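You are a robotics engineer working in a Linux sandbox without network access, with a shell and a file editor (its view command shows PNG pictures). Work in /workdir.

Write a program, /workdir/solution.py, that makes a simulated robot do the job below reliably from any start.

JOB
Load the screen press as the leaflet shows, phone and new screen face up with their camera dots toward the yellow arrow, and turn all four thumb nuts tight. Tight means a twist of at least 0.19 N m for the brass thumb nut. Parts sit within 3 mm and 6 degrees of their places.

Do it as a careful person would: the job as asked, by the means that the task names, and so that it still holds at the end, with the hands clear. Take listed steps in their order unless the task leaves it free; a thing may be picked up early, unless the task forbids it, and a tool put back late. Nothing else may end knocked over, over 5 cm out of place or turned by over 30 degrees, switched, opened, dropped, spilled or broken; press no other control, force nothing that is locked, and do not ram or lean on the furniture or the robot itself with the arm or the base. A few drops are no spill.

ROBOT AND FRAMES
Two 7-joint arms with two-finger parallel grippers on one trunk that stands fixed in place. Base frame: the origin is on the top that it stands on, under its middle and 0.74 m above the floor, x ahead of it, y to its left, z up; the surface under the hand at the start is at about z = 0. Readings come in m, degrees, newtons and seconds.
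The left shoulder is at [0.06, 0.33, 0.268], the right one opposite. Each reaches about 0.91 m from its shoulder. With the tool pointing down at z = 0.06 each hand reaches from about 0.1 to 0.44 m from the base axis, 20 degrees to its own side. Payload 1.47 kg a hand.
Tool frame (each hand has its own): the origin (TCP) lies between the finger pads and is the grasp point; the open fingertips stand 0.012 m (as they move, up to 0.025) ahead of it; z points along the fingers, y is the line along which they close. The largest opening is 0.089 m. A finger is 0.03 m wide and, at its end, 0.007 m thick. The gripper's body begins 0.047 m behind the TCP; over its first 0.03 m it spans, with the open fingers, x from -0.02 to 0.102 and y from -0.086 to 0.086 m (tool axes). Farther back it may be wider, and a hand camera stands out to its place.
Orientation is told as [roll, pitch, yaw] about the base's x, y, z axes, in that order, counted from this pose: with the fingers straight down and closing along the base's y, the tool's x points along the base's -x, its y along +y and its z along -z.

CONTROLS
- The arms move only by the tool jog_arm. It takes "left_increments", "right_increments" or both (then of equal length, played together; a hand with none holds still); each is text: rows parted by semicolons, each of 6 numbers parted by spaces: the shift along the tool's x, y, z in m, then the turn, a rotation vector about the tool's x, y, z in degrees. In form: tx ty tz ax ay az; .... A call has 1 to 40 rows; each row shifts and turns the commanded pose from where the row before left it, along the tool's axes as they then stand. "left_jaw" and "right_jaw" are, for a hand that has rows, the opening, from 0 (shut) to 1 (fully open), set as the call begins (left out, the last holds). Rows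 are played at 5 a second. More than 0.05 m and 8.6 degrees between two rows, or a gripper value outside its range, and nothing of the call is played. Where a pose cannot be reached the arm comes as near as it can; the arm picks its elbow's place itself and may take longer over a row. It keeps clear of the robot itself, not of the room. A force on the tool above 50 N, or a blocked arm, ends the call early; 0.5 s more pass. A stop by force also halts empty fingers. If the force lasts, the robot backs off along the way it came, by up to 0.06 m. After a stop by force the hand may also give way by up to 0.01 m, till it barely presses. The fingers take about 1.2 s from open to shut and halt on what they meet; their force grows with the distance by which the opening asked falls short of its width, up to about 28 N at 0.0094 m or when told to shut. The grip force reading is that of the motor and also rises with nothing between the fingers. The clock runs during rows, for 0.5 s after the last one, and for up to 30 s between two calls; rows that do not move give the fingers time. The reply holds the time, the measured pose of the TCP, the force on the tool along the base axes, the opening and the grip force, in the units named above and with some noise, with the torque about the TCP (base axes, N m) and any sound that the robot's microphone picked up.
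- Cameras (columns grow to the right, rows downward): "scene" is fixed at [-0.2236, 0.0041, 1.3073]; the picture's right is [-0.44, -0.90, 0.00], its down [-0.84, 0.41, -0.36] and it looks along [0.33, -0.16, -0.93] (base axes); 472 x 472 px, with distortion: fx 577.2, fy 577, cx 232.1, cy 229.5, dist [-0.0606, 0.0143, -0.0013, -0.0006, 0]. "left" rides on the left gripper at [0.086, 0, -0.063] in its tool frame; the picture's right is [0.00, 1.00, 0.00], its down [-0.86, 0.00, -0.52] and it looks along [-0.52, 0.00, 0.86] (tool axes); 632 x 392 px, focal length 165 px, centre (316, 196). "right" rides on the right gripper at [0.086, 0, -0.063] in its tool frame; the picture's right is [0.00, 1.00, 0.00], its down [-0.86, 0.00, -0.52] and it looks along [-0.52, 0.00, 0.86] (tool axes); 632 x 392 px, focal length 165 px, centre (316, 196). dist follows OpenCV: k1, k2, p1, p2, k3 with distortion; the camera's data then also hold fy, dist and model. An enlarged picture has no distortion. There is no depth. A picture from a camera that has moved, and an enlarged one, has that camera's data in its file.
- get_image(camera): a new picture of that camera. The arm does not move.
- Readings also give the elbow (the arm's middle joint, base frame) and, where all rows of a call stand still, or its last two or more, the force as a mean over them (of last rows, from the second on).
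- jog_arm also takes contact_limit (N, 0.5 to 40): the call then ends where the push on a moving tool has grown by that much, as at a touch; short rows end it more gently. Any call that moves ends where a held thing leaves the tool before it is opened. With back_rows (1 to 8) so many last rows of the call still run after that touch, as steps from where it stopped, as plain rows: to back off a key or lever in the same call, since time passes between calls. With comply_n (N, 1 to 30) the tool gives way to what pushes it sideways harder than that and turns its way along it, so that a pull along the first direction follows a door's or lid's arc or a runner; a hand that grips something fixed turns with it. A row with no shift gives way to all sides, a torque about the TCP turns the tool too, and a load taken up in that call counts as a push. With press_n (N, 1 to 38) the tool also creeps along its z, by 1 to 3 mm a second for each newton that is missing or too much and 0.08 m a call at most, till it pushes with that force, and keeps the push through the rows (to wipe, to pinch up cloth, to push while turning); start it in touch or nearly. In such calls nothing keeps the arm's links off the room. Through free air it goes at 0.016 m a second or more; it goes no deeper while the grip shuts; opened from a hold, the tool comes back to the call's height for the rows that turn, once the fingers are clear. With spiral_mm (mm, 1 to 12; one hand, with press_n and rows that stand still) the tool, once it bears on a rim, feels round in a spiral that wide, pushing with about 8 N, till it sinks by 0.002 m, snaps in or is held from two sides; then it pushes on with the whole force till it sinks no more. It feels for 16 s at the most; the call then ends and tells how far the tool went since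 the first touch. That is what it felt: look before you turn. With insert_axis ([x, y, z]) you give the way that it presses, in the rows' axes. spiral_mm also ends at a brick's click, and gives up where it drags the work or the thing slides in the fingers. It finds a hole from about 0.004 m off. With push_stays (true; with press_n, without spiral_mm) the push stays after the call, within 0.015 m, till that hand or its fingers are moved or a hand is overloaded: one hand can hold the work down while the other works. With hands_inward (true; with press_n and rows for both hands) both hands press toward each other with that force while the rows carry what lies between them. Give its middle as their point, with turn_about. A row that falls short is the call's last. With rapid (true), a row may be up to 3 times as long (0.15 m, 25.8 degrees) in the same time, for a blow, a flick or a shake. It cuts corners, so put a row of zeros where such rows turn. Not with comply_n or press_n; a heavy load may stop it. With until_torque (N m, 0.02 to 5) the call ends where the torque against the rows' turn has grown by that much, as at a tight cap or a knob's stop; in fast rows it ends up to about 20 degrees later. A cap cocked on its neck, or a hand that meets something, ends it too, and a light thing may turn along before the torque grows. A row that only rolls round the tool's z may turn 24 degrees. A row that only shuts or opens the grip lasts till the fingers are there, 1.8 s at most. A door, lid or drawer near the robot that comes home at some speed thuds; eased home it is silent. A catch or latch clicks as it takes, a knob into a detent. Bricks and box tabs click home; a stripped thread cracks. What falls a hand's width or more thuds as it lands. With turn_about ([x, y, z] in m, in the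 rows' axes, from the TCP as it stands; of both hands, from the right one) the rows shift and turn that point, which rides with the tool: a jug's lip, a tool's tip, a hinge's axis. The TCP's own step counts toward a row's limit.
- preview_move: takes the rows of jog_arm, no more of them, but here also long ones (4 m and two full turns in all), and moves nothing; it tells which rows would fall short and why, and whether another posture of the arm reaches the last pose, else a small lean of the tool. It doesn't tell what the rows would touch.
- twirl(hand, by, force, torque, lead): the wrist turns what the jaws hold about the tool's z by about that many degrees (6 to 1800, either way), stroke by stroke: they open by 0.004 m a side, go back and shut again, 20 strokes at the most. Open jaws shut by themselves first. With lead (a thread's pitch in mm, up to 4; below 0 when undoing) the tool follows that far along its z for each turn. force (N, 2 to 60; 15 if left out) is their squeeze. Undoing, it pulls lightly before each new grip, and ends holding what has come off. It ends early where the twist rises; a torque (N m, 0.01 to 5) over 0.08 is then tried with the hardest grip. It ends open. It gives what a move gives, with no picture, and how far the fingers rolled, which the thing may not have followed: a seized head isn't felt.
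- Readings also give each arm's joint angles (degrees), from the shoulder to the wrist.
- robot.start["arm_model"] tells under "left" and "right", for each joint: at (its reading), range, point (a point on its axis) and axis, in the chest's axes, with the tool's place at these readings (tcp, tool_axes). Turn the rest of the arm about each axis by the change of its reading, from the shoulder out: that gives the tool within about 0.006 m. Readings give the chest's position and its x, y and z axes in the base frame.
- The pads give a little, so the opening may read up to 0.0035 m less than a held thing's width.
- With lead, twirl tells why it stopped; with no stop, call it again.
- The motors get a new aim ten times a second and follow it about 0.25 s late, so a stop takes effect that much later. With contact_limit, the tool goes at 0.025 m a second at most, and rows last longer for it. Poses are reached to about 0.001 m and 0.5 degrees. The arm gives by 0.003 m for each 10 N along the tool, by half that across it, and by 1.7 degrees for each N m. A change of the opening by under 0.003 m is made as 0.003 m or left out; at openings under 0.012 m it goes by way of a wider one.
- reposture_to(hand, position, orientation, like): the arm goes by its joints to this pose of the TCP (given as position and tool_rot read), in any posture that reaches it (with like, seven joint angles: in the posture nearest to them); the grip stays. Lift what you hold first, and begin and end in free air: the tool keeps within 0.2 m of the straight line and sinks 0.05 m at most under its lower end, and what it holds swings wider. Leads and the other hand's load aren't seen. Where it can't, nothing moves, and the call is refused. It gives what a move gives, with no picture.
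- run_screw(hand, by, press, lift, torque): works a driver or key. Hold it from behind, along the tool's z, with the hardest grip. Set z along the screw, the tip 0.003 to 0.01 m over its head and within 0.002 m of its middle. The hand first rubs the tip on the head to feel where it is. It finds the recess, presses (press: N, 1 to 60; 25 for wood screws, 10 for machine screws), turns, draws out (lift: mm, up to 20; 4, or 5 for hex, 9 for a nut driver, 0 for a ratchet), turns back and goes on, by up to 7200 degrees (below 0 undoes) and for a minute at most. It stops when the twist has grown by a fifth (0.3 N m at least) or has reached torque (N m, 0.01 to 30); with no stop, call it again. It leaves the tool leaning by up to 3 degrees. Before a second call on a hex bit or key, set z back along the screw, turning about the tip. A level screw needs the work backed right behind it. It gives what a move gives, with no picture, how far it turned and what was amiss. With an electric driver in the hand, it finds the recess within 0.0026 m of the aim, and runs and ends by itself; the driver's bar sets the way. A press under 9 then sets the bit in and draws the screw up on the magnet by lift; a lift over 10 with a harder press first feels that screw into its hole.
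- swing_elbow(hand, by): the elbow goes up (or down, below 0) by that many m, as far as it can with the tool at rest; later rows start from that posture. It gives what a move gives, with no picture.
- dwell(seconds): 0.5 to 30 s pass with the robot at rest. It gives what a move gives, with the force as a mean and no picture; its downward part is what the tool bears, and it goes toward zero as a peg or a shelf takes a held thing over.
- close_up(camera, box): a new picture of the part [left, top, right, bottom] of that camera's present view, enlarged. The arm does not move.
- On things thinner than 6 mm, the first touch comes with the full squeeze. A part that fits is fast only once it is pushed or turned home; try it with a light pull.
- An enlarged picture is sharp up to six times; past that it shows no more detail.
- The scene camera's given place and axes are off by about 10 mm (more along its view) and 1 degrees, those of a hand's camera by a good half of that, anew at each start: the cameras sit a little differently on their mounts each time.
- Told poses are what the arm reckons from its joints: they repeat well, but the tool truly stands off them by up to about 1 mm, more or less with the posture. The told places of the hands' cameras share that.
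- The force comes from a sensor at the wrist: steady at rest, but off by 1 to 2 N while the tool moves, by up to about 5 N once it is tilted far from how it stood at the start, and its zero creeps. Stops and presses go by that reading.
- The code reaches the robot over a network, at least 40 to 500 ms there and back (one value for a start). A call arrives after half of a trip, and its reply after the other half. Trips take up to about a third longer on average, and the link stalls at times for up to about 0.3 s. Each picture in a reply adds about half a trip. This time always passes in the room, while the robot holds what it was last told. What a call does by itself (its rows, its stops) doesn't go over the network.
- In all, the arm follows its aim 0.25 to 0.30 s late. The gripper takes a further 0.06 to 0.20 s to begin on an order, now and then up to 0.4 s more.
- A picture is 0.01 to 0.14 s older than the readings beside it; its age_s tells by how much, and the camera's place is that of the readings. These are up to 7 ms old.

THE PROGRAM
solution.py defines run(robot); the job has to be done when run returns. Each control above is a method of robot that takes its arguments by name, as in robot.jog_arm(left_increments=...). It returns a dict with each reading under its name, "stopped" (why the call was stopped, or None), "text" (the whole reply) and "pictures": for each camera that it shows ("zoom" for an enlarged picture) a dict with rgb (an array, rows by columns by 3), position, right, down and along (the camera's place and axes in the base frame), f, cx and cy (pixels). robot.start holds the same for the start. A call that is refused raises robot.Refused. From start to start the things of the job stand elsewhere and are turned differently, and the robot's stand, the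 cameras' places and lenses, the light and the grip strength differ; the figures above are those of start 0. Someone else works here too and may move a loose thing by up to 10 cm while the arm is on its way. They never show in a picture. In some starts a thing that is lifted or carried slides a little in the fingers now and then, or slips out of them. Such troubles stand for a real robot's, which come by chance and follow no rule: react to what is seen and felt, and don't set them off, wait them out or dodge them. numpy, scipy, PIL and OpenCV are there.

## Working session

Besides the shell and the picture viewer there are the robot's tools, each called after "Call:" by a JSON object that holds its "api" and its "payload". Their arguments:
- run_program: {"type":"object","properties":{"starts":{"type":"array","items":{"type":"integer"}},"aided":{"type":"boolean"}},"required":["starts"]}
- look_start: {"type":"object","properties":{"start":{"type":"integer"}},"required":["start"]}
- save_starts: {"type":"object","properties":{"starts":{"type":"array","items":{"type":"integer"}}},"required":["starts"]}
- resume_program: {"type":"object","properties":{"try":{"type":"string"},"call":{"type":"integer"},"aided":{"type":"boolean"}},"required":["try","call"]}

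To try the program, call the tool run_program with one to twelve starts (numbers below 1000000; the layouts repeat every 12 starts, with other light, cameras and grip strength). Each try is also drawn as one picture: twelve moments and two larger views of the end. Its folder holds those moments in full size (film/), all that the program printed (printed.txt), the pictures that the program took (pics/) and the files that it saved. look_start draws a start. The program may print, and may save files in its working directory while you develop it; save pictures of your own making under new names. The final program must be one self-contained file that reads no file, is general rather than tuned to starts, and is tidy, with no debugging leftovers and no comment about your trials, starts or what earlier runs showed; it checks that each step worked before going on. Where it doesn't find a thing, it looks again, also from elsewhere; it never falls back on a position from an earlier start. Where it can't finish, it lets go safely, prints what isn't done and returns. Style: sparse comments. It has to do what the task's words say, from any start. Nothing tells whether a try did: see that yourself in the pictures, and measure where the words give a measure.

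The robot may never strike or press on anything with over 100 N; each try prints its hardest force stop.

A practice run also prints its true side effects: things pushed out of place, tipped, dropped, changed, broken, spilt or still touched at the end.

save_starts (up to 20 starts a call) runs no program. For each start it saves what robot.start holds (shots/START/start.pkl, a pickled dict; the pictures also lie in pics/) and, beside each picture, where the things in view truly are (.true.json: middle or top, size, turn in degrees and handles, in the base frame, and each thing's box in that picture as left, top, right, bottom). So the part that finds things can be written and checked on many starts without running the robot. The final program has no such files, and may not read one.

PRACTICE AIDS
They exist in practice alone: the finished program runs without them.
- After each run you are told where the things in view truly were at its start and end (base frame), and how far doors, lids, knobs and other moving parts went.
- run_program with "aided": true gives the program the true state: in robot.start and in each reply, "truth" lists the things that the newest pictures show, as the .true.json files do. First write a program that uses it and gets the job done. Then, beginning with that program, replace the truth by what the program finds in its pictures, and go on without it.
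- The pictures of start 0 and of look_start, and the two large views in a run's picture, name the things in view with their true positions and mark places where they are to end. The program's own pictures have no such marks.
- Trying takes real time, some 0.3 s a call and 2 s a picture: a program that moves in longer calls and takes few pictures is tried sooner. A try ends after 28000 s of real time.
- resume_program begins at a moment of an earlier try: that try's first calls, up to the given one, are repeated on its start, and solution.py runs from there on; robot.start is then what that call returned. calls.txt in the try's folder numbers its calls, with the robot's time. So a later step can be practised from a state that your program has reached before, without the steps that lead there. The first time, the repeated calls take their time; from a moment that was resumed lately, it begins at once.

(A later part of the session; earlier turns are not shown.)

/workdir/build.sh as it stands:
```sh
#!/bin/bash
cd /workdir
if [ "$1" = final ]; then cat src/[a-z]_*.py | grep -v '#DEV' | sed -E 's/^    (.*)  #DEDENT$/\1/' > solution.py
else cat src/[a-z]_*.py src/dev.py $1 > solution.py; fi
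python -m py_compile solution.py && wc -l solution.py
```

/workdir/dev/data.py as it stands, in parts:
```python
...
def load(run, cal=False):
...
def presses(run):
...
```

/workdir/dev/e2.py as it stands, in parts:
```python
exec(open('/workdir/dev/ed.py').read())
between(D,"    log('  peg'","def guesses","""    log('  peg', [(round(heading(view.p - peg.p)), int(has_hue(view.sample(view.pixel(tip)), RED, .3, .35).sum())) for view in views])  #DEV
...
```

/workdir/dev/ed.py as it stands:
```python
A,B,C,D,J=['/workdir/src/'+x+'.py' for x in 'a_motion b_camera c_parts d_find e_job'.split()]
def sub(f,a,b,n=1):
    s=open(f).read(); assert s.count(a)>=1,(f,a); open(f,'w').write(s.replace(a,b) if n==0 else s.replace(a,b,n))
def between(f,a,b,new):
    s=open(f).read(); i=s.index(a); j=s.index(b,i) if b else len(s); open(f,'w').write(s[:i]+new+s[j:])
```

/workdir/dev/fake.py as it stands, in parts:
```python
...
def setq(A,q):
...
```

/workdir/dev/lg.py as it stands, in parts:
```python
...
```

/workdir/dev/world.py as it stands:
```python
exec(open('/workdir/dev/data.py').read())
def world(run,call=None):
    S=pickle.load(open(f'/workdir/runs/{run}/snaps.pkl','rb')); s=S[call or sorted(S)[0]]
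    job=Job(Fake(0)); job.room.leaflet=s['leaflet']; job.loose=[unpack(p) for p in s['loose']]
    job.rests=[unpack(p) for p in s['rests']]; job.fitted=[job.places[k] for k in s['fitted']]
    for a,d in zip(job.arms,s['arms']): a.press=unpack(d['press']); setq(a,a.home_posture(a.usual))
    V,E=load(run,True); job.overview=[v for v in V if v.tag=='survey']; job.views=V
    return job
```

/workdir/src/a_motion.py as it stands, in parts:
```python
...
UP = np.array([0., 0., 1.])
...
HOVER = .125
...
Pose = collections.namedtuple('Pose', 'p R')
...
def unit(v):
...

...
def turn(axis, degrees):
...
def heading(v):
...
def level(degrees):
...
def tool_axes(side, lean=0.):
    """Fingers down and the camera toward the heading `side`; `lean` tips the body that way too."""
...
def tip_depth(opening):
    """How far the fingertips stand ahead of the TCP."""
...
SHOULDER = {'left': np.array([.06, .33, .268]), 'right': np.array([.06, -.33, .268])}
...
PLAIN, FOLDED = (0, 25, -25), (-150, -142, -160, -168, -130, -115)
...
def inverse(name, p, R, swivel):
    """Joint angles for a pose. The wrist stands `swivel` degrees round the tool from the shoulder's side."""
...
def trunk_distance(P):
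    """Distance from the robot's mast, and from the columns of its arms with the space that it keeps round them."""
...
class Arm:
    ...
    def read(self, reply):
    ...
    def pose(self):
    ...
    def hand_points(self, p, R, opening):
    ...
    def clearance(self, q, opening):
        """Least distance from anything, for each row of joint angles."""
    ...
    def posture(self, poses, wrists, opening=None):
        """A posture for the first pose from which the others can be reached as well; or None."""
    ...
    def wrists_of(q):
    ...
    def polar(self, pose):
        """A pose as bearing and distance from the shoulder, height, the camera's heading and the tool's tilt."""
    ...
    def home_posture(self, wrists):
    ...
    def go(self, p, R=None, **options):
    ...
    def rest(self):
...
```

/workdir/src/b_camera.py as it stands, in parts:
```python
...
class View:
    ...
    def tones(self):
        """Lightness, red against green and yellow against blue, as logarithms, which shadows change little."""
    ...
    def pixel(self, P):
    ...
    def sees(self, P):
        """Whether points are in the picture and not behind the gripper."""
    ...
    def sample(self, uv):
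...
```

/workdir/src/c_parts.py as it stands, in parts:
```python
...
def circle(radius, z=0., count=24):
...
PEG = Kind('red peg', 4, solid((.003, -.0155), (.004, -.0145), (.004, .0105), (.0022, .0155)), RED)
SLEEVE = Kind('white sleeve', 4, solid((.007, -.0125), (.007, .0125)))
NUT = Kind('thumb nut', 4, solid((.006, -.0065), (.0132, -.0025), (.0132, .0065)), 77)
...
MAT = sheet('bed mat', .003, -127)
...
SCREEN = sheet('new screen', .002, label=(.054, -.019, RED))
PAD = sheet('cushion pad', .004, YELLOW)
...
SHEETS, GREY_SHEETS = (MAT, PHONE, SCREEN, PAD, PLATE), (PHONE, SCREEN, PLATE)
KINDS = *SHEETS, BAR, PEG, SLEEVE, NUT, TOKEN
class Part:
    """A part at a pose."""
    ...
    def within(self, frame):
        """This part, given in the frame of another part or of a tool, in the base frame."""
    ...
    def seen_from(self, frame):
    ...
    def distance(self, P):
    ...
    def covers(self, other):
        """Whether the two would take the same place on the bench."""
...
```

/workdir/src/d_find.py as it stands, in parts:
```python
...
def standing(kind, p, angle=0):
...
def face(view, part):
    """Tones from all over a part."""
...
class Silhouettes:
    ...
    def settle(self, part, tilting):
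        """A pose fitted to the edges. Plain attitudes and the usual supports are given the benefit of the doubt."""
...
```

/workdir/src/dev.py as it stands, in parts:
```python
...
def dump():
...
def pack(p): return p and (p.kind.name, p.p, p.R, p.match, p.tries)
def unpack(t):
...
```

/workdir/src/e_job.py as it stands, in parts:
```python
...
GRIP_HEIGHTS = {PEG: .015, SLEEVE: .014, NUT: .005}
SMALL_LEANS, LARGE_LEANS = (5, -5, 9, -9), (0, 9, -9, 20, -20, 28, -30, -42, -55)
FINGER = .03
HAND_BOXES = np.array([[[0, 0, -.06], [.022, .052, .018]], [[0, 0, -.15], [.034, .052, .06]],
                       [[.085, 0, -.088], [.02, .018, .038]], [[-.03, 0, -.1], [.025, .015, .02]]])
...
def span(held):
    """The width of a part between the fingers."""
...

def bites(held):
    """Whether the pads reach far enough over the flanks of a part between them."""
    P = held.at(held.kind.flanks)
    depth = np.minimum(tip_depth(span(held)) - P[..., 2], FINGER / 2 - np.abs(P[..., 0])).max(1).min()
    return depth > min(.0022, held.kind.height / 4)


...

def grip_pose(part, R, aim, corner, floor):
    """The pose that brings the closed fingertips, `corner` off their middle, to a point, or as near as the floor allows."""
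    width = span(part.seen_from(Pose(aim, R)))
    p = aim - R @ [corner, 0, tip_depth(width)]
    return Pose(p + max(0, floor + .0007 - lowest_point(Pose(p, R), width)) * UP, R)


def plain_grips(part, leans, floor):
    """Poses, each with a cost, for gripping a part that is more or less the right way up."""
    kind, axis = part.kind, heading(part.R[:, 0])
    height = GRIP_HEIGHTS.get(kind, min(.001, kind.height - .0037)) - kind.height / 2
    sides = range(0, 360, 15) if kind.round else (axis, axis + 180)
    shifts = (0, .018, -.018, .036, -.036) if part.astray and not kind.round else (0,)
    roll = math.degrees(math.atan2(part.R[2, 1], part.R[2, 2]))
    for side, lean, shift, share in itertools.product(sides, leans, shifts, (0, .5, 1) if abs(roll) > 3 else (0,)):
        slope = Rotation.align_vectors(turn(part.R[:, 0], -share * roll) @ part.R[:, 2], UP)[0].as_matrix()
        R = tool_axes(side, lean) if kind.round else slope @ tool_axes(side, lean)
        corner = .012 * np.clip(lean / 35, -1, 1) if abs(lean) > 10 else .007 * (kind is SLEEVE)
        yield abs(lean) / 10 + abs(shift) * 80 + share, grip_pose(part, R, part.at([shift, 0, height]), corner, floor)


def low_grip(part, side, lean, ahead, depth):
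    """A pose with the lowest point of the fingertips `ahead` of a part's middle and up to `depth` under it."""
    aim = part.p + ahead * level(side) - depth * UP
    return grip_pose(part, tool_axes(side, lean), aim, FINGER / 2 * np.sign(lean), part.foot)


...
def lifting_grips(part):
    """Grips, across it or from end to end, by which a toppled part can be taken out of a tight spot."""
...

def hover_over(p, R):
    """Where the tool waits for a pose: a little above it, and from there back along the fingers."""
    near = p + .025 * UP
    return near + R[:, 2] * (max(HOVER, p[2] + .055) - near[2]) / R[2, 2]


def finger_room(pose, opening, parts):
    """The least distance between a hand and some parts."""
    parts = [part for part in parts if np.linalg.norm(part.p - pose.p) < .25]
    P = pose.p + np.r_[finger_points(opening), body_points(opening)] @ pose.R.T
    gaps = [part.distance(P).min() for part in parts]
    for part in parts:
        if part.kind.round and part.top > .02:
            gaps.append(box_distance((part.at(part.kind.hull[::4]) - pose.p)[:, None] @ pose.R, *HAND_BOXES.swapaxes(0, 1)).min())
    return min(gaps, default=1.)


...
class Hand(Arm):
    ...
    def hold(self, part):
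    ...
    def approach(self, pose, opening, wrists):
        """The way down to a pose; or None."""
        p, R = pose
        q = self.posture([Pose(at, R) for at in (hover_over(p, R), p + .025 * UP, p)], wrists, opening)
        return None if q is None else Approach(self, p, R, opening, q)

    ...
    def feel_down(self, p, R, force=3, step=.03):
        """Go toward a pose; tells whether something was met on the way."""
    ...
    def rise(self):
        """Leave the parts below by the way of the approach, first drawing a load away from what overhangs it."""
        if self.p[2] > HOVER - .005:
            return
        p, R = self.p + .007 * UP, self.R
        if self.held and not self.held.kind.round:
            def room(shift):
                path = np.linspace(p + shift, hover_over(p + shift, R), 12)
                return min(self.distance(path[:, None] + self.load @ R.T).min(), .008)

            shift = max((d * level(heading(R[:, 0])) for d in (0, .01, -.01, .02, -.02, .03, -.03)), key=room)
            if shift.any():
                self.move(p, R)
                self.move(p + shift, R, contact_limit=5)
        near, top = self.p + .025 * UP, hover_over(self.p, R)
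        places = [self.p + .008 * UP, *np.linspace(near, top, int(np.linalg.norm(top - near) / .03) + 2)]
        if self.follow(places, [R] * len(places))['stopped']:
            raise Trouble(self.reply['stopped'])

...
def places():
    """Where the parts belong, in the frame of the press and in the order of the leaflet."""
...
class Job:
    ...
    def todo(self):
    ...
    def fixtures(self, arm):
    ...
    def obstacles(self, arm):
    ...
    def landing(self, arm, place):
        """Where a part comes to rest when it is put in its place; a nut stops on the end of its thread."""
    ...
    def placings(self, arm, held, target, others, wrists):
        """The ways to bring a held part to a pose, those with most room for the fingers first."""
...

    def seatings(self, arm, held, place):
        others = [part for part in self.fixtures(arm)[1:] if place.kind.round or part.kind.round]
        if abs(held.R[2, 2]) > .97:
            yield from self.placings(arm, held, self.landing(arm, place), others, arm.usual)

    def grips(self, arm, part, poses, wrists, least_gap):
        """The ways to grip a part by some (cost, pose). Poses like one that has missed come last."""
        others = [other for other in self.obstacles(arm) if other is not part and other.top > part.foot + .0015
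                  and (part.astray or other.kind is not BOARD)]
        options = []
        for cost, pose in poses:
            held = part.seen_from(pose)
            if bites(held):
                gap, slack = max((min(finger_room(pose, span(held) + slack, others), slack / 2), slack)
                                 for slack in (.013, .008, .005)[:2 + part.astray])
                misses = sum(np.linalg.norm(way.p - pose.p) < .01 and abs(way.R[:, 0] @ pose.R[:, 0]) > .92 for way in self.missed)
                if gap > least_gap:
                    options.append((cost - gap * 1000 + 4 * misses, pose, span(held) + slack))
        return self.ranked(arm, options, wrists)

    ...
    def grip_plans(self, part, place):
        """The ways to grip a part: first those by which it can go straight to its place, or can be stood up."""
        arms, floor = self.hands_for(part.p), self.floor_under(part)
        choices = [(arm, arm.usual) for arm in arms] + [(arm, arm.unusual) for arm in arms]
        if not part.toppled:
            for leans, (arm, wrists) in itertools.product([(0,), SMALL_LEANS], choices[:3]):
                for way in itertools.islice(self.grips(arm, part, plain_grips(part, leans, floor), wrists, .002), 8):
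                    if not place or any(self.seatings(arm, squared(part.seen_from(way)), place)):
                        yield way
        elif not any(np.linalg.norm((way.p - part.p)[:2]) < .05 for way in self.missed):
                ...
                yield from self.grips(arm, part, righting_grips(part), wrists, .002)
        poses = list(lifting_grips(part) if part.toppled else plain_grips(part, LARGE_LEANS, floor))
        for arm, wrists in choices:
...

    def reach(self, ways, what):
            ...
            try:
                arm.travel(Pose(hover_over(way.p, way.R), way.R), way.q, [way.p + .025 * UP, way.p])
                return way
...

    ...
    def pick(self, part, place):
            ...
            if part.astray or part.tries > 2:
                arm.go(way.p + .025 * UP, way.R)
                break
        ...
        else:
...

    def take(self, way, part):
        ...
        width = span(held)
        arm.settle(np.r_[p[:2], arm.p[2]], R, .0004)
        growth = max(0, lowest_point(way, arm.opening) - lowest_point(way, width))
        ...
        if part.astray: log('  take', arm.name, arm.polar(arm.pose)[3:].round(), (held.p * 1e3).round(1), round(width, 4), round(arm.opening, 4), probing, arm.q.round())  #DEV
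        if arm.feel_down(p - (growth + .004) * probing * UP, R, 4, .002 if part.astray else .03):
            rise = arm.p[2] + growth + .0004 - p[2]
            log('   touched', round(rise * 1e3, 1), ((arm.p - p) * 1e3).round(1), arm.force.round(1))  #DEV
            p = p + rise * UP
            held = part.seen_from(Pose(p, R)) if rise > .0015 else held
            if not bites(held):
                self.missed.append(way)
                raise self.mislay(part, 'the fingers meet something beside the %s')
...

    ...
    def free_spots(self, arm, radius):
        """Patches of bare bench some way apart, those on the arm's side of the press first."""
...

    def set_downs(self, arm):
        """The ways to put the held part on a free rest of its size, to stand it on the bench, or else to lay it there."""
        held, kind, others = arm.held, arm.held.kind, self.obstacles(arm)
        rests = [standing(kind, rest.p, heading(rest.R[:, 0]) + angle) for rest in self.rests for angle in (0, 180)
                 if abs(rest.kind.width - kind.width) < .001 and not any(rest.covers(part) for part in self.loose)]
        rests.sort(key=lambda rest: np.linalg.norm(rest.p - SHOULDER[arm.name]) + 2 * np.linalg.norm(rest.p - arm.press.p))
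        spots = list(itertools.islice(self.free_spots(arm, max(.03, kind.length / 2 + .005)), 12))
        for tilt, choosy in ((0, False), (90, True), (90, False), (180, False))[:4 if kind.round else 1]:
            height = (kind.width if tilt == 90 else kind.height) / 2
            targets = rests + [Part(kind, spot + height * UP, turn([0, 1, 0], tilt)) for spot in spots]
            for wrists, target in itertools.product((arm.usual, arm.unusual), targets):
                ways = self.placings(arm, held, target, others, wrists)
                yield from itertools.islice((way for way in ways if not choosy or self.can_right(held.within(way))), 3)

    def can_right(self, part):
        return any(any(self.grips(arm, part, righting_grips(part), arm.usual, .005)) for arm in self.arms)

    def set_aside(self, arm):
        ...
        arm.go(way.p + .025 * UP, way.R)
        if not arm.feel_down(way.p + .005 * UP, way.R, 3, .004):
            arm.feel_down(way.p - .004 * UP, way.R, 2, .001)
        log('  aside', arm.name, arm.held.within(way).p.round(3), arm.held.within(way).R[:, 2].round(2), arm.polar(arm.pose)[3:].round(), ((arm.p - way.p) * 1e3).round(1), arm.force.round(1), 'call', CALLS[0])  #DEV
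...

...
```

View /workdir/v/a.png

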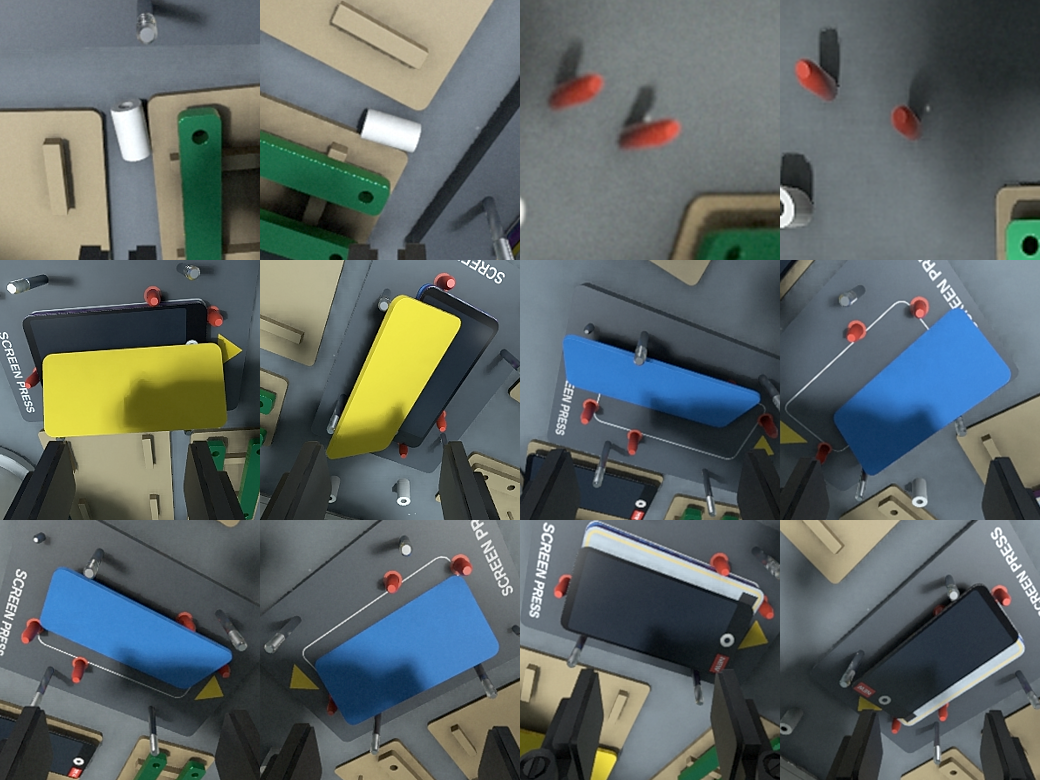

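```bash
cd /workdir; for s in 72 75 76 77 79; do n=$(grep -n "no way to grip" runs/036_start$s/log.txt | head -1 | cut -d: -f1); sed -n "$((n-3)),$((n-1))p" runs/036_start$s/log.txt | sed -E 's/array|np.float64|np\.//g; s/ +/ /g' | cut -c1-190; done
cat > dev/t41.py <<'EOF'
exec(open('/workdir/dev/data.py').read())
# dataset of sheet looks with truth
import pickle
D=[]
for d in sorted(glob.glob('/workdir/runs/03[456]_start*')):
    run=d.split('/')[-1]; V,E=load(run,True); P=presses(run)
    G=[]
    for v in V:
        if v.tag.startswith(('over','search')):
            if G and G[-1][-1].tag==v.tag and len(G[-1])<3 and v.call-G[-1][-1].call<6: G[-1].append(v)
            else: G.append([v])
    seen=[]
    for g in G:
        name=g[0].tag.split(' ',1)[1]; kind={k.name:k for k in KINDS}[name]
        if kind not in SHEETS or len(g)<2: continue
        T=[t for v in g for t in (v.truth or []) if name.split()[-1] in t['name'] and 'press' not in t['name'].split()]
        if not T: continue
        t=T[0]; key=(g[0].tag,tuple(np.round(t['centre'],2)))
        if key in seen or not all(v.sees(np.array(t['centre'])) for v in g[:2]): continue
        seen.append(key)
        for v in g: v.__dict__.pop('tones',None); v.truth=None
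        D.append(dict(run=run,kind=name,wide=g[0].tag[0]=='s',t=t,views=[dict(v.__dict__,eye=None,gains=v.eye.gains) for v in g],press=pack(P[g[0].arm])))
pickle.dump(D,open('/workdir/dev/sheets.pkl','wb'))
print(len(D),D[0]['t'])
print(collections.Counter((d['kind'],d['wide']) for d in D))
print([(d['run'][-2:],d['kind'][-5:],d['t']['tilt']) for d in D if not d['wide'] and d['t']['tilt']>8])
EOF
python dev/t41.py
```

```text
over cushion pad [ 0.241 -0.194 0.048] 3 call 658 [(([ 0.2414, -0.1937, 0.0466]), ([0. , 0.55, 0.83]), (0.69), True), (([ 0.2414, -0.1937, 0.0466]), ([0. , 0.55, 0.83]), (0.69), True), (([ 0
 truth [([0.24, -0.194, 0.047], 36)]
cushion pad [ 0.241 -0.194 0.047] [0. 0.55 0.83] 0.69 try 1 call 658
over bed mat [ 0.209 -0.15 0.035] 3 call 497 [(([ 0.2078, -0.1494, 0.0322]), ([ 0.02, -0.54, 0.84]), (0.69), True), (([ 0.2078, -0.1494, 0.0322]), ([ 0.02, -0.54, 0.84]), (0.69), True), (([ 
 truth [([0.206, -0.15, 0.033], 34)]
bed mat [ 0.208 -0.149 0.032] [ 0.02 -0.54 0.84] 0.69 try 1 call 497
over bed mat [ 0.23 -0.161 0.03 ] 3 call 363 [(([ 0.2302, -0.1613, 0.0283]), ([ 0. , -0.38, 0.93]), (0.75), True), (([ 0.2302, -0.1613, 0.0283]), ([ 0. , -0.38, 0.93]), (0.75), True), (([ 0.
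 truth [([0.23, -0.161, 0.029], 24)]
bed mat [ 0.23 -0.161 0.028] [ 0. -0.38 0.93] 0.75 try 1 call 363
over new screen [ 0.231 -0.185 0.034] 3 call 408 [(([ 0.231 , -0.1855, 0.0333]), ([0.01, 0.21, 0.98]), (0.9), True), (([ 0.231 , -0.1855, 0.0333]), ([0.01, 0.21, 0.98]), (0.9), True)]
 truth [([0.231, -0.184, 0.034], 12)]
new screen [ 0.231 -0.186 0.033] [0.01 0.21 0.98] 0.9 try 1 call 408
over new screen [ 0.232 -0.185 0.034] 3 call 517 [(([ 0.232 , -0.1847, 0.0333]), ([-0.01, 0.22, 0.98]), (0.86), True), (([ 0.232 , -0.1847, 0.0333]), ([-0.01, 0.22, 0.98]), (0.86), True)]
 truth [([0.232, -0.184, 0.034], 12)]
new screen [ 0.232 -0.185 0.033] [-0.01 0.22 0.98] 0.86 try 1 call 517
138 {'name': 'silver pressure plate', 'centre': [0.279, -0.372, 0.019], 'size': [0.058, 0.124, 0.008], 'yaw': -12.0, 'tilt': 3, 'foot_top_z': [0.012, 0.025]}
Counter({('cushion pad', False): 20, ('cushion pad', True): 16, ('bed mat', False): 15, ('phone', True): 15, ('phone', False): 15, ('bed mat', True): 14, ('pressure plate', False): 13, ('pressure plate', True): 11, ('new screen', True): 11, ('new screen', False): 8})
[('63', 'n pad', 9), ('63', 'phone', 148), ('64', 'phone', 42), ('64', 'd mat', 58), ('69', 'plate', 14), ('69', 'phone', 14), ('70', 'd mat', 12), ('71', 'n pad', 10), ('72', 'n pad', 36), ('75', 'd mat', 34), ('76', 'd mat', 24), ('77', 'creen', 12), ('77', 'n pad', 47), ('78', 'phone', 11), ('79', 'creen', 12), ('79', 'n pad', 51), ('79', 'n pad', 10), ('82', 'phone', 10)]
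```

```bash
cd /workdir; L="python dev/lg.py"; $L 78 'DROP job' 0 16 130; echo; $L 78 'thumb nut \[.28 -.539|LOST thumb' 0 5 130; grep -B3 -A1 "row 1 steps" runs/036_start78/log.txt | cut -c1-150; echo; $L 92 'LOST thumb' 0 30 120 | grep -v ' over'
```

```text
230 DROP job token [.236 .007 .125] call 1223
231 TROUBLE row 1 steps farther than a row can; nothing moved
232 LOST job token [.2354 .0072 .1249]
233 search job token [.235 .007 .125] 3 call 1234 [(([.282 , .0198, .0098]), ([., ., 1.]), .73, True), (([.282 , .0198, .0098]), ([., 
234  truth [([.283, .019, .006], 15)]
235 over job token [.282 .02 .01] 3 call 1243 [(([.2825, .02 , .0063]), ([-.27, .01, .96]), .77, True), (([.2825, .02 , .0063]), ([-.2
236  truth [([.283, .019, .006], 15)]
237 job token [.283 .02 .006] [-.27 .01 .96] .77 try 1 call 1243
238  take left [-105. -. .] [.1 .4 23.4] .0263 .0393 False [111. 5. -56. 147. 8. 3. -57.]
239  touched 8.7 [-.1 -.7 7.4] [-1.4 -.3 1.6]
240 TROUBLE the fingers meet something beside the job token
241 over job token [.283 .02 .006] 3 call 1258 [(([.2824, .0199, .0065]), ([-.28, . , .96]), .76, True), (([.2824, .0199, .0065]), ([-
242  truth [([.283, .019, .006], 15)]
243 job token [.282 .02 .007] [-.28 . .96] .76 try 2 call 1258
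244  take left [-135. -. .] [.3 .3 23.4] .0263 .0393 False [126. 8. -7. 147. 16. 31. -92.]
245  touched 8.1 [.2 -.2 6.8] [-1.4 . 1.4]

181 DROP thumb nut [.28 -.539 .179] call 988
182 SOUND 989 heard: thud
183 TROUBLE forced drop
184 LOST thumb nut [.2802 -.539 .1792]
185 search thumb nut [.28 -.539 .179] 3 call 1003 []
STOP 1223 jog_arm stopped in row 6 (left hand): the held thing left the tool; the commanded pose is now the measured one
SOUND 1223 heard: thud
DROP job token [0.236 0.007 0.125] call 1223
TROUBLE row 1 steps farther than a row can; nothing moved
LOST job token [0.2354 0.0072 0.1249]

143 LOST thumb nut [.3459 -.3773 .1316]
144 search thumb nut [.346 -.377 .132] 3 call 942 [(([.2861, -.4843, .0115]), ([-.62, -.01, .79]), .65, False), (([.3008, -.
146 thumb nut [.293 -.481 .011] [. . 1.] .86 try 1 call 951
147  seen right [.295 -.4823 .0116] [1.9 -1.5 .9] .23 2 0
148 TROUBLE the thumb nut is not where it was
150 search thumb nut [.293 -.481 .011] 3 call 976 [(([.2838, -.4858, .0119]), ([.39, -.02, -.92]), .74, False), (([.2838, -.
152 thumb nut [.285 -.486 .009] [-.62 .01 .79] .67 try 2 call 985
153  take right [-12. -8. 4.] [.6 .8 23.7] .0271 .0396 False [86. -51. -92. 147. 11. -66. -13.]
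154 STOP 994 jog_arm stopped in row 2 (right hand): the held thing left the tool; the commanded pose is now the measured one
155  opening .018
156 TROUBLE the fingers do not close on the thumb nut
158 thumb nut [.285 -.493 .009] [-.55 . .84] .71 try 3 call 1005
159  take right [-105. -. .] [.2 .8 23.6] .027 .04 False [75. -61. -87. 147. 109. -67. -36.]
160  opening .018
161 TROUBLE the fingers do not close on the thumb nut
163 thumb nut [.299 -.468 .014] [.13 .52 .84] .64 try 2 call 1029
164  take right [-105. . .] [-.8 . 23.6] .0263 .04 False [8. -58. -87. 146. 112. -66. -33.]
165  aside right [.26 -.56 .01] [. -. 1.] [-16. 11. -31.] [.1 -1. 1.] [-.2 .1 .6] call 1047
167 thumb nut [.265 -.559 .006] [. . 1.] .85 try 1 call 1058
168  seen right [.2651 -.5587 .0065] [-. .3 .] .83 2 1
169  near [-18. . -.] [-1.1 -.1 .7] .9 [. -. -.3] .82 [7. -44. -99. 138. 12. -52. 13.]
170  lower True [-.6 .1 8.6] [-.3 . .8]
171  spiral [.1 -.7 -.3] [.4 -.7 6.4] it sank and bears again, or i
172  seated -110 [124. -3. -8. 148. 137. -47. 8.]
```

```bash
cd /workdir; L="python dev/lg.py"; $L 85 '^phone' 0 19 110; echo; for s in 73 80; do n=$(grep -n "no way to grip the white" runs/036_start$s/log.txt | head -1 | cut -d: -f1); head -$n runs/036_start$s/log.txt | grep -v preview | tail -3 | sed -E 's/array|np.float64|np\.//g; s/ +/ /g' | cut -c1-130; done; echo; n=$(grep -n "LOST white" runs/037_start86/log.txt | cut -d: -f1); sed -n "$((n-8)),$((n))p" runs/037_start86/log.txt | sed -E 's/array|np.float64|np\.//g; s/ +/ /g' | cut -c1-130; grep -m1 -B1 "no way to grip" runs/037_start88/log.txt | cut -c1-120; grep -m1 "^thumb nut.*0.04" runs/037_start88/log.txt
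```

```text
37 phone [.159 .048 .016] [. . 1.] .93 try 1 call 266
38  seen left [.1599 .0495 .0168] [.5 1. 1.1] .91 2 1
39  near [13. . -.] [.1 -. .7] .87 [-. -. .1] .88 [172. 87. -98. 156. 82. 9. 29.]
40  lower True [-.1 .1 17.5] [.3 .2 .2]
41  lower True [.3 -. 17.1] [.2 -.2 .3]
42  lower True [.3 .1 16.1] [.1 .2 .1]
43 TROUBLE the phone does not go in
44  aside left [.181 -.038 .017] [. . 1.] [13. . -.] [-.3 . 13.4] [-.5 .3 -.6] call 335
45 fell short right [63.3 -51.5 -72.5 13.9 129.2 -76.7 18.] [.28 -.54 .18] [.2821 -.5374 .1859]
46 over phone [.181 -.038 .017] 3 call 369 [(([.1839, -.0391, .017]), ([., ., 1.]), .93, True), (([.1839, -.0391,
47  check bed mat [.6 -.5 -.1] .2 .81 True
48 AUDIT 4 []
49 phone [.184 -.039 .017] [. . 1.] .93 try 1 call 387
50  seen left [.1846 -.0378 .0171] [.7 1.2 .1] .89 2 1
51  near [13. . -.] [-.1 .4 .2] .87 [-.1 .1 -.1] .86 [31. 5. 4. 146. -6. 31. 89.]
52  lower True [-.3 . 1.3] [. .2 1.1]
53  seated 0 [41. 31. 32. 113. -24. 42. 88.]
54  check phone [.2 -.4 .5] .1 .89 True
55 new screen [.191 -.293 .014] [. . 1.] .88 try 1 call 434

 check white sleeve [-0.1 0.1 -0. ] 0.1 0.78 True
white sleeve [ 0.099 -0.387 0.012] [0. 0. 1.] 0.54 try 1 call 671
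TROUBLE there is no way to grip the white sleeve
 check white sleeve [-0.6 0.1 0.2] 0.2 0.76 True
white sleeve [ 0.1 -0.387 0.012] [0. 0. 1.] 0.56 try 1 call 726
TROUBLE there is no way to grip the white sleeve

 near [105. -0. -0.] [ 0.3 0.4 -0.3] 0.87 [ 0.1 0.1 -0.2] 0.79 [110. -4. -59. 151. 174. -31. -19.]
refused left [ 83. -31. -69. 134. 147. -62. 8.] [ -6. -38. 0. 158. 0. 60. 0.] [0.33 0.36 0.18]
refused left [ 83. -31. -69. 134. 147. -62. 8.] [ 38. -35. -34. 146. 74. -1. 4.] [0.542 0.365 0.345]
refused left [ 61. -34. -52. 140. 110. -32. 6.] [ 38. -35. -34. 146. 74. -1. 4.] [0.542 0.365 0.345]
STOP 639 reposture_to stopped (left hand): the held thing left the tool; the commanded pose is now the measured one
SOUND 639 heard: thud
other posture left [ -6. -38. 0. 158. 0. 60. 0.] [ 37.9 -34.6 -34.2 146.2 74.4 -0.8 3.2]
TROUBLE stopped (left hand): the held thing left the tool; the commanded pose is now the measured one
LOST white sleeve [0.5419 0.3645 0.3446]
thumb nut [ 0.04  -0.409  0.006] [0. 0. 1.] 0.85 try 1 call 1017
TROUBLE there is no way to grip the thumb nut
thumb nut [ 0.04  -0.409  0.006] [0. 0. 1.] 0.85 try 1 call 1017
```

```bash
cd /workdir; cat > dev/e3.py <<'EOF'
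exec(open('/workdir/dev/ed.py').read())
between(J,"def bites(held):","def grip_pose(","""def bites(held, least=.0022):
    \"\"\"Whether the pads reach far enough over the flanks of a part between them, or over its faces.\"\"\"
    kind, P = held.kind, held.at(held.kind.flanks)
    depths = np.minimum(tip_depth(span(held)) - P[..., 2], FINGER / 2 - np.abs(P[..., 0])).max(1)
    if abs(held.R[1, 2]) > .8:
        return depths.max() + kind.round * kind.width / 4 > least
    return depths.min() > min(least, kind.height / 4) and tip_depth(span(held)) - P[..., 2].max(1).min() < PAD_LENGTH


def squared(held):
    \"\"\"A part as the closing fingers line it up.\"\"\"
    x, y, z = held.R.T
    if not held.kind.round:
        return Part(held.kind, held.p * [1, 0, 1], Rotation.align_vectors(x * [1, 0, 1], x)[0].as_matrix() @ held.R)
    if abs(z[1]) > .7:
        y, z = np.array([1, 0, 0]), np.array([0, np.sign(z[1]), 0])
    else:
        y, z = np.array([0, 1, 0]), unit(z * [1, 0, 1])
    return Part(held.kind, held.p * [1, 0, 1], np.array([np.cross(y, z), y, z], float).T)


""")
sub(J,"FINGER = .03\n","FINGER, PAD_LENGTH = .03, .036\n")
between(J,"    shifts = (0, .018","def low_grip","""    shifts = SHIFTS if part.astray and not kind.round else (0,)
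    roll = 0 if kind.round else math.degrees(math.asin(part.R[2, 1]))
    for side, lean, shift, share in itertools.product(sides, leans, shifts, (0, .5, 1) if abs(roll) > 3 else (0,)):
        slope = Rotation.align_vectors(turn(part.R[:, 0], -share * roll) @ part.R[:, 2], UP)[0].as_matrix()
        R = tool_axes(side, lean) if kind.round else slope @ tool_axes(side, lean)
        corner = .012 * np.clip(lean / 35, -1, 1) if abs(lean) > 10 else .007 * (kind is SLEEVE)
        aim = part.at([shift, 0, height]) + R[:, 2] * kind.width / 2 * abs(level(share * roll)[1])
        yield abs(lean) / 10 + abs(shift) * 80 + abs(share * roll) / 8, grip_pose(part, R, aim, corner, floor)


def pinches(part):
    \"\"\"Grips from its upper edge across the thickness of a flat part that leans steeply.\"\"\"
    kind, down = part.kind, -part.R[:, 1] * np.sign(part.R[2, 1])
    for shift, x in itertools.product(SHIFTS, (part.R[:, 0], -part.R[:, 0])) if down[2] < -.47 and not kind.round else ():
        p = part.at([shift, 0, 0]) + (.012 - kind.width / 2 - tip_depth(kind.height)) * down
        yield abs(shift) * 80 + 7 * (1 + down[2]), Pose(p, np.array([x, np.cross(down, x), down]).T)


""")
sub(J,"SMALL_LEANS, LARGE","SHIFTS = 0, .012, -.012, .024, -.024, .036, -.036\nSMALL_LEANS, LARGE")
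between(J,"def hover_over(p, R):","def finger_room","""def way_up(R):
    \"\"\"The steepest direction in which open fingers slide past what is between them.\"\"\"
    return unit(UP - R[:, 1] * R[2, 1])


def above(p, R, by=.025):
    return p + by * way_up(R)


def hover_over(p, R):
    \"\"\"Where the tool waits for a pose: a little above it, and from there back along the fingers.\"\"\"
    near = above(p, R)
    return near + R[:, 2] * (max(HOVER, p[2] + .055) - near[2]) / R[2, 2]


""")
sub(J,"(hover_over(p, R), p + .025 * UP, p)","(hover_over(p, R), above(p, R), p)")
sub(J,"        p, R = self.p + .007 * UP, self.R\n","        p, R = above(*self.pose, .007), self.R\n")
sub(J,"near, top = self.p + .025 * UP, hover_over(self.p, R)\n        places = [self.p + .008 * UP,","near, top = above(self.p, R), hover_over(self.p, R)\n        places = [above(self.p, R, .008),")
sub(J,"[way.p + .025 * UP, way.p])","[above(way.p, way.R), way.p])")
sub(J,"arm.go(way.p + .025 * UP, way.R)","arm.go(above(way.p, way.R), way.R)",0)
sub(J,"arm.settle(np.r_[p[:2], arm.p[2]], R, .0004)","arm.settle(above(p, R, (arm.p - p) @ way_up(R)), R, .0004)")
sub(J,"arm.feel_down(p - (growth + .004) * probing * UP, R,","arm.feel_down(above(p, R, -(growth + .004) * probing), R,")
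sub(J,"rise = arm.p[2] + growth + .0004 - p[2]","rise = (arm.p - p) @ way_up(R) + growth + .0004")
sub(J,"p = p + rise * UP","p = above(p, R, rise)")
sub(J,"if not bites(held):\n                self.missed","if not bites(held, .0008):\n                self.missed")
sub(J,"""arm.feel_down(way.p + .005 * UP, way.R, 3, .004):
            arm.feel_down(way.p - .004 * UP, way.R, 2, .001)""","""arm.feel_down(above(way.p, way.R, .005), way.R, 3, .004):
            arm.feel_down(above(way.p, way.R, -.004), way.R, 2, .001)""")
between(J,"    def seatings(","    def grips(","""    def seatings(self, arm, held, place, wrists=None):
        \"\"\"The ways to bring a held part to its place without a change of posture.\"\"\"
        others = [part for part in self.fixtures(arm)[1:] if place.kind.round or part.kind.round]
        if abs(held.R[2, 2]) > .97 and abs(held.R[1, 2]) < .09:
            yield from self.placings(arm, held, self.landing(arm, place), others, wrists or arm.wrists_of(arm.q))

""")
sub(J,"""misses = sum(np.linalg.norm(way.p - pose.p) < .01 and abs(way.R[:, 0] @ pose.R[:, 0]) > .92 for way in self.missed)""",
"""misses = sum((way.R[:, 1] @ pose.R[:, 1]) ** 4 * max(0, 1 - np.linalg.norm(way.p - pose.p) / .03) for way in self.missed)""")
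sub(J,"4 * misses","7 * misses")
sub(J,"squared(part.seen_from(way)), place)):","squared(part.seen_from(way)), place, wrists)):")
sub(J,"poses = list(lifting_grips(part) if part.toppled else plain_grips(part, LARGE_LEANS, floor))","poses = [*(lifting_grips(part) if part.toppled else plain_grips(part, LARGE_LEANS, floor)), *pinches(part)]")
between(J,"    def set_downs(","    def can_right","""    def set_downs(self, arm):
        \"\"\"The ways to put the held part on a free rest of its size, to stand it on the bench, or else to lay it there.\"\"\"
        held, kind, others = arm.held, arm.held.kind, self.obstacles(arm)
        rests = [standing(kind, rest.p, heading(rest.R[:, 0]) + angle) for rest in self.rests for angle in (0, 180)
                 if abs(rest.kind.width - kind.width) < .001 and not any(rest.covers(part) for part in self.loose)]
        rests.sort(key=lambda rest: np.linalg.norm(rest.p - SHOULDER[arm.name]) + 2 * np.linalg.norm(rest.p - arm.press.p))
        spots = list(itertools.islice(self.free_spots(arm, max(.03, kind.length / 2 + .005)), 12))
        present = arm.wrists_of(arm.q)
        for tilt, choosy in ((0, False), (90, True), (90, False), (180, False))[:4 if kind.round else 1]:
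            height = (kind.width if tilt == 90 else kind.height) / 2
            targets = rests + [Part(kind, spot + height * UP, turn(UP, angle) @ turn([0, 1, 0], tilt))
                               for spot in spots for angle in range(0, 360, 360 if kind.round else 90)]
            for wrists, target in itertools.product((present, PLAIN if present is FOLDED else FOLDED), targets):
                ways = self.placings(arm, held, target if kind.round else edge_first(target, held), others, wrists)
                yield from itertools.islice((way for way in ways if not choosy or self.can_right(held.within(way))), 3)

""")
sub(J,"def way_up(R):","""def edge_first(target, held):
    \"\"\"The pose of a flat part, rolled onto one edge as far as that keeps the tool upright which holds it aslant.\"\"\"
    roll = min(range(-32, 33, 4), key=lambda roll: (turn([1, 0, 0], roll) @ held.R.T)[2, 2])
    return Part(held.kind, target.p + abs(level(roll)[1]) * held.kind.width / 2 * UP, target.R @ turn([1, 0, 0], roll))


def way_up(R):""")
EOF
python dev/e3.py; ./build.sh; cat > dev/t42.py <<'EOF'
exec(open('/workdir/dev/world.py').read())
import time
def at(run,kind,call):
    S=pickle.load(open(f'/workdir/runs/{run}/snaps.pkl','rb')); c=min(k for k in S if k>=call)
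    job=world(run,c); part=[p for p in job.loose if p.kind is kind and (p.astray or kind is NUT and p.p[0]<.06)][-1]
    return job,part
for run,kind,call in [('036_start72',PAD,658),('036_start75',MAT,497),('036_start76',MAT,363),('036_start77',SCREEN,408),('036_start81',SLEEVE,683),('037_start88',NUT,1017)]:
    job,part=at(run,kind,call); t=time.time()
    ways=list(itertools.islice(job.grip_plans(part,job.todo[0]),12)); print(run,part.p,part.R[:,2],len(ways),round(time.time()-t,1))
    shown=set()
    for w in ways:
        h=squared(part.seen_from(w)); key=(w.arm.name,round(h.R[1,2],1))
        if key in shown: continue
        shown.add(key); a=w.arm; setq(a,w.q); a.hold(h); job.loose.remove(part); d=next(job.set_downs(a),None); job.loose.append(part); a.hold(None)
        print('   ',a.name,a.polar(w)[3:].round(),(h.p*1e3).round(),h.R[1,2].round(2),round(w.opening,3),w.q.round(),'->',d and (h.within(d).p.round(3),a.polar(d)[3:].round(),a.wrists_of(d.q) is a.wrists_of(w.q)))
        setq(a,a.home_posture(a.usual))
EOF
python dev/t42.py
```

```text
2059 solution.py
036_start72 [ 0.2414 -0.1937  0.0466] [0.004  0.5522 0.8337] 12 1.8
    right [180.  56.   0.] [-0. -0. 42.] 1.0 0.017 [ 66. -72. -95. 144. 158. -57.   1.] -> (array([0.34 , 0.2  , 0.017]), array([180.,  58.,  -0.]), True)
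    right [-0. 56.  0.] [ 0.  0. 42.] -1.0 0.017 [  65.  -90.  -87.  147.  144.  -65. -159.] -> (array([0.34 , 0.2  , 0.017]), array([-0., 58., -0.]), True)
    right [-180.   -0.    0.] [-0.  0.  6.] 0.55 0.064 [108. -20. -60. 146. 157. -47.  66.] -> (array([ 0.16 , -0.049,  0.03 ]), array([-7., -2.,  0.]), True)
    right [ 0. -0.  0.] [ 0. -0.  6.] -0.55 0.064 [ 108.  -20.  -60.  146.  157.  -47. -114.] -> (array([ 0.16 , -0.049,  0.03 ]), array([-7.,  2., -0.]), True)
    right [-178.  -17.   -9.] [-23.   0.  20.] 0.29 0.07 [-21.   9.  93. 143. 152. -55.  91.] -> (array([ 0.16 , -0.049,  0.023]), array([-7.,  0.,  9.]), True)
036_start75 [ 0.2078 -0.1494  0.0322] [ 0.0151 -0.5414  0.8407] 12 1.4
    right [-178.    0.   -0.] [12. -0.  7.] -0.54 0.063 [-53.  19. 113. 143. 156. -47.  77.] -> (array([ 0.151, -0.043,  0.03 ]), array([-9.,  1., -0.]), True)
    right [ 2.  0. -0.] [-12.   0.   7.] 0.54 0.063 [ -53.   19.  113.  143.  156.  -47. -103.] -> (array([ 0.151, -0.043,  0.03 ]), array([-9., -1.,  0.]), True)
036_start76 [ 0.2302 -0.1613  0.0283] [ 0.0009 -0.3779  0.9259] 12 1.6
    right [179.   0.   1.] [12. -0. 11.] -0.38 0.068 [-54.  19. 108. 141. 156. -48.  74.] -> (array([ 0.192, -0.043,  0.026]), array([-180.,    2.,    0.]), True)
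    right [-1.  0.  1.] [-12.   0.  11.] 0.38 0.068 [ -54.   19.  108.  141.  156.  -48. -106.] -> (array([ 0.192, -0.043,  0.026]), array([0., 2., 0.]), True)
036_start77 [ 0.231  -0.1855  0.0333] [0.0079 0.2111 0.9774] 8 0.6
    right [177.  -0.  -0.] [36.  0. 16.] 0.21 0.07 [-62.  19. 109. 141. 155. -48.  67.] -> (array([ 0.195, -0.056,  0.02 ]), array([-178.,    0.,    0.]), True)
    right [-3. -0. -0.] [-36.  -0.  16.] -0.21 0.07 [ -62.   19.  109.  141.  155.  -48. -113.] -> (array([ 0.195, -0.056,  0.02 ]), array([2., 0., 0.]), True)
    left [-3. -0. -0.] [-36.  -0.  16.] -0.21 0.07 [ 68.  23.  -0. 105.  -0.  53.  66.] -> (array([ 0.195, -0.056,  0.02 ]), array([2., 0., 0.]), True)
    left [177.  -0.  -0.] [36.  0. 16.] 0.21 0.07 [  68.   23.   -0.  105.   -0.   53. -114.] -> (array([ 0.195, -0.056,  0.02 ]), array([-178.,    0.,    0.]), True)
036_start81 [ 0.2701 -0.2778  0.007 ] [-0.1788  0.9839  0.    ] 12 0.9
    right [-170.   -5.   30.] [-12.   0.  20.] 1.0 0.038 [-33.  38.  60. 118. 156. -74.  32.] -> (array([ 0.26 , -0.52 ,  0.007]), array([-90.,   0.,   0.]), True)
    right [10. -5. 30.] [12. -0. 20.] -1.0 0.038 [ -33.   38.   60.  118.  156.  -74. -148.] -> (array([ 0.26 , -0.52 ,  0.007]), array([100.,   0.,  -0.]), True)
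    right [-80.   0.   0.] [ 0.  0. 19.] -0.0 0.019 [ 80. -21. -54. 148. 157. -47. -56.] -> (array([ 0.26 , -0.52 ,  0.007]), array([130.,  -0.,  -0.]), True)
037_start88 [ 0.0403 -0.4094  0.0065] [0. 0. 1.] 0 11.2
```

```bash
cd /workdir; python - <<'EOF'
exec(open('/workdir/dev/ed.py').read())
sub(J,"yield abs(shift) * 80 + 7 * (1 + down[2]),","yield abs(shift) * 80 + 10 * (1.3 + down[2]),")
EOF
./build.sh; cat > dev/t43.py <<'EOF'
exec(open('/workdir/dev/world.py').read())
job=world('037_start88'); arm=job.right
part=Part(NUT,[0.0403,-0.4094,0.0065])
C=collections.Counter(); best=[]
for cost,pose in plain_grips(part,LARGE_LEANS,0):
    if not bites(part.seen_from(pose)): C['bite']+=1; continue
    P=arm.hand_points(pose.p[None],pose.R[None],.034)[0]; g=arm.distance(P).min()
    if g<0: C['hand']+=1; best.append((g,arm.polar(pose)[3:].round())); continue
    for nm,W in (('P',PLAIN),('F',FOLDED),('X',range(-180,180,15))):
        for sw in W:
            qs=[inverse('right',at,pose.R,sw) for at in (hover_over(*pose),above(*pose),pose.p)]
            if all(qs):
                c=arm.clearance(np.array([q[0] for q in qs]),.034); C[nm+'ik']+=1
                if c.min()>-.02: print(nm,sw,arm.polar(pose)[3:].round(),round(g,4),c.round(3),qs[2][0].round()) if C[nm+'p']<4 else 0; C[nm+'p']+=1
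print(C,sorted(best,key=lambda b:-b[0])[:4])
EOF
python dev/t43.py
```

```text
2059 solution.py
P 25 [ 75.  53. -14.] 0.0022 [-0.013 -0.011 -0.01 ] [  -1.  -31. -112.  156.  -26.   75. -154.]
P -25 [ 75.  53. -14.] 0.0022 [ 0.051 -0.011  0.002] [-29.  30. -67. 156.  25.  75. 156.]
F -160 [ 75.  53. -14.] 0.0022 [-0.002 -0.011 -0.017] [-127.   47.   25.  133.  165.  -61.   21.]
X -60 [ 75.  53. -14.] 0.0022 [ 0.023 -0.011  0.002] [ -9.  86. -76. 150.  54. 111. 121.]
X -45 [ 75.  53. -14.] 0.0022 [ 0.037 -0.011  0.002] [-16.  58. -74. 153.  43.  91. 136.]
X -30 [ 75.  53. -14.] 0.0022 [ 0.051 -0.011  0.002] [-25.  36. -70. 155.  30.  78. 151.]
X -15 [ 75.  53. -14.] 0.0022 [ 0.039 -0.011  0.002] [-42.  19. -57. 157.  15.  71. 166.]
P 25 [90. 55. -0.] 0.0056 [ 0.039 -0.016  0.006] [  15.  -24. -116.  157.  -24.   73. -162.]
P -25 [90. 55. -0.] 0.0056 [ 0.041 -0.016  0.006] [-13.  37. -70. 156.  28.  76. 148.]
F -150 [90. 55. -0.] 0.0056 [-0.015 -0.016 -0.017] [-119.   48.   29.  134.  159.  -62.   23.]
F -160 [90. 55. -0.] 0.0056 [-0.013 -0.016 -0.014] [-108.   45.   17.  133.  166.  -60.   13.]
F -150 [105.  53.  14.] 0.0022 [-0.006 -0.019 -0.016] [-101.   45.   21.  135.  161.  -61.   16.]
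Counter({'hand': 212, 'Xik': 48, 'Xp': 35, 'Fik': 14, 'Fp': 10, 'Pik': 6, 'Pp': 6}) [(np.float64(-4.5365500226608735e-05), array([ 75.,  41., -11.])), (np.float64(-0.00129193341064969), array([-120.,   24.,  -14.])), (np.float64(-0.001819005000581797), array([ 30.,  27., -48.])), (np.float64(-0.001819005000581797), array([ 45.,  39., -39.]))]
```

```bash
cd /workdir; python - <<'EOF'
exec(open('/workdir/dev/ed.py').read())
between(J,"def way_up(R):","def hover_over",'''def way_up(p, R):
    """The direction from which open fingers slide past a part: the steepest one, unless the robot's base is in the way."""
    return -R[:, 2] if trunk_distance(p + .025 * UP) < .02 else unit(UP - R[:, 1] * R[2, 1])


def above(p, R, by=.025):
    return p + by * way_up(p, R)


''')
sub(J,"way_up(R)","way_up(p, R)",0)
sub(J,"-30, -42, -55)","-30, -42, -55, -62)")
EOF
./build.sh; cat > dev/t44.py <<'EOF'
exec(open('/workdir/dev/world.py').read())
import time
job=world('037_start88'); job.loose=[]; job.rests=[]
which=sys.argv[1]
for kind,r,tilt in [(NUT,.0785,0),(SLEEVE,.0725,90),(PEG,.07,90)][int(which)::2]:
    row=[]
    for b in (0,-45,-90,-135,45,90,135):
        p=SHOULDER['right']*[1,1,0]+r*level(b)+(kind.width if tilt else kind.height)/2*UP
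        part=Part(kind,p,turn(UP,b+90)@turn([0,1,0],tilt)); part.tries=3
        w=next(job.grip_plans(part,None),None)
        row.append((b,w and (w.arm.name[0],*w.arm.polar(w)[3:].round().astype(int).tolist(),'F' if abs(w.q[4])>90 else 'P')))
    print(kind.name,row,flush=True)
EOF
timeout 500 python dev/t44.py 0 > /tmp/o0 & timeout 500 python dev/t44.py 1 > /tmp/o1; wait; cat /tmp/o0 /tmp/o1
```

```text
2059 solution.py
thumb nut [(0, ('l', -165, -14, 53, 'P')), (-45, ('r', 150, 27, 48, 'P')), (-90, ('r', 105, 53, 14, 'P')), (-135, None), (45, ('l', -135, -44, 44, 'P')), (90, None), (135, None)]
red peg [(0, None), (-45, None), (-90, None), (-135, None), (45, None), (90, None), (135, None)]
white sleeve [(0, None), (-45, None), (-90, None), (-135, None), (45, None), (90, None), (135, None)]/workdir/src/a_motion.py:35: RuntimeWarning: invalid value encountered in divide
  return v / np.linalg.norm(v, axis=-1, keepdims=True)
```

```bash
cd /workdir; sed -i 's/^import time/import time,warnings; warnings.simplefilter("error")/' dev/t44.py; (timeout 300 python dev/t44.py 1 2>&1 | grep -E "File|line" | tail -4 | cut -c1-150) & cat > dev/t45.py <<'EOF'
exec(open('/workdir/dev/data.py').read())
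def lift(v,part):
    t=face(v,part)[:,0]; return round(float(np.percentile(t,70)-np.median(v.tones[::8,::8,0])),2)
T,F,S,N=[],[],[],[]
for run in ['037_start%d'%s for s in (83,85,87,89,92,94)]+['036_start73','036_start80','036_start81']:
    V,E=load(run,True); P=presses(run)
    snaps=pickle.load(open(f'/workdir/runs/{run}/snaps.pkl','rb')); loose=[unpack(p) for p in snaps[min(snaps)]['loose'] if p[0]=='white sleeve']
    for part in loose:
        vs=[v for v in V if v.tag=='survey' and v.sees(part.p) and np.linalg.norm(v.p-part.p)<.36]
        x=[lift(v,part) for v in vs]
        (F if np.linalg.norm(part.p[:2]-[.1,-.387])<.01 else S).append((min(x),max(x)) if x else None)
    pl=[p for p in places() if p.kind is SLEEVE]
    for v in V:
        if v.tag=='check white sleeve': T.append(lift(v,min((p.within(P[v.arm]) for p in pl),key=lambda p:np.linalg.norm((p.p-v.tool.p)[:2]))))
        if v.tag in('check pressure plate',) : N+= [lift(v,p.within(P[v.arm])) for p in pl if v.sees(p.within(P[v.arm]).p)]
print('seated',np.sort(T)[[0,1,2,5,-1]],'bare',np.sort(N)[[0,-6,-3,-2,-1]],'false',F,'survey',sorted(s[1] for s in S if s)[:4],sorted(s[0] for s in S if s)[:8])
EOF
python dev/t45.py; wait
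```

```text
seated [-0.34 -0.27  0.19  0.32  0.9 ] bare [-1.23 -0.13 -0.1  -0.07  0.03] false [(-1.09, -0.11), (-0.13, -0.13)] survey [-0.74, -0.01, -0.01, 0.46] [-0.74, -0.23, -0.15, -0.14, -0.13, -0.12, -0.07, -0.05]
Exception ignored in: <_io.FileIO name='/workdir/shots/0/start.pkl' mode='rb' closefd=True>
  File "<string>", line 6, in __init__
Exception ignored in: <_io.FileIO name='/workdir/runs/037_start88/views.pkl' mode='rb' closefd=True>
  File "<string>", line 6, in load
```

```bash
cd /workdir; python - <<'EOF'
s=open('dev/t45.py').read()
s=s.replace("np.median(v.tones[::8,::8,0])","np.percentile(v.sample(v.pixel(part.p+circle(.02)))[:,0],40)")
s=s.replace("if v.tag=='check white sleeve': T.append(","if v.tag=='check white sleeve' and any(np.linalg.norm((p.within(P[v.arm]).p-v.tool.p)[:2])<.02 for p in pl): T.append(")
open('dev/t45.py','w').write(s)
EOF
python dev/t45.py & sed -i 's/warnings.simplefilter("error")/warnings.simplefilter("error",RuntimeWarning)/' dev/t44.py; timeout 300 python dev/t44.py 0 2>&1 | grep -vE "^\s+\^" | tail -8 | cut -c1-150; wait
```

```text
seated [-0.09 -0.02  0.43  0.53  1.09] bare [-0.82  0.06  0.08  0.15  0.25] false [(-0.08, 0.31), (0.27, 0.27)] survey [-0.33, 0.21, 0.32, 0.41] [-0.33, -0.08, 0.09, 0.12, 0.17, 0.17, 0.21, 0.25]
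    found += inverse(self.name, p, R, swivel)
             ~~~~~~~^^^^^^^^^^^^^^^^^^^^^^^^^
  File "/workdir/src/a_motion.py", line 119, in inverse
    axis4 = unit(np.cross(line, axis5))
  File "/workdir/src/a_motion.py", line 35, in unit
    return v / np.linalg.norm(v, axis=-1, keepdims=True)
           ~~^~~~~~~~~~~~~~~~~~~~~~~~~~~~~~~~~~~~~~~~~~~
RuntimeWarning: invalid value encountered in divide
```

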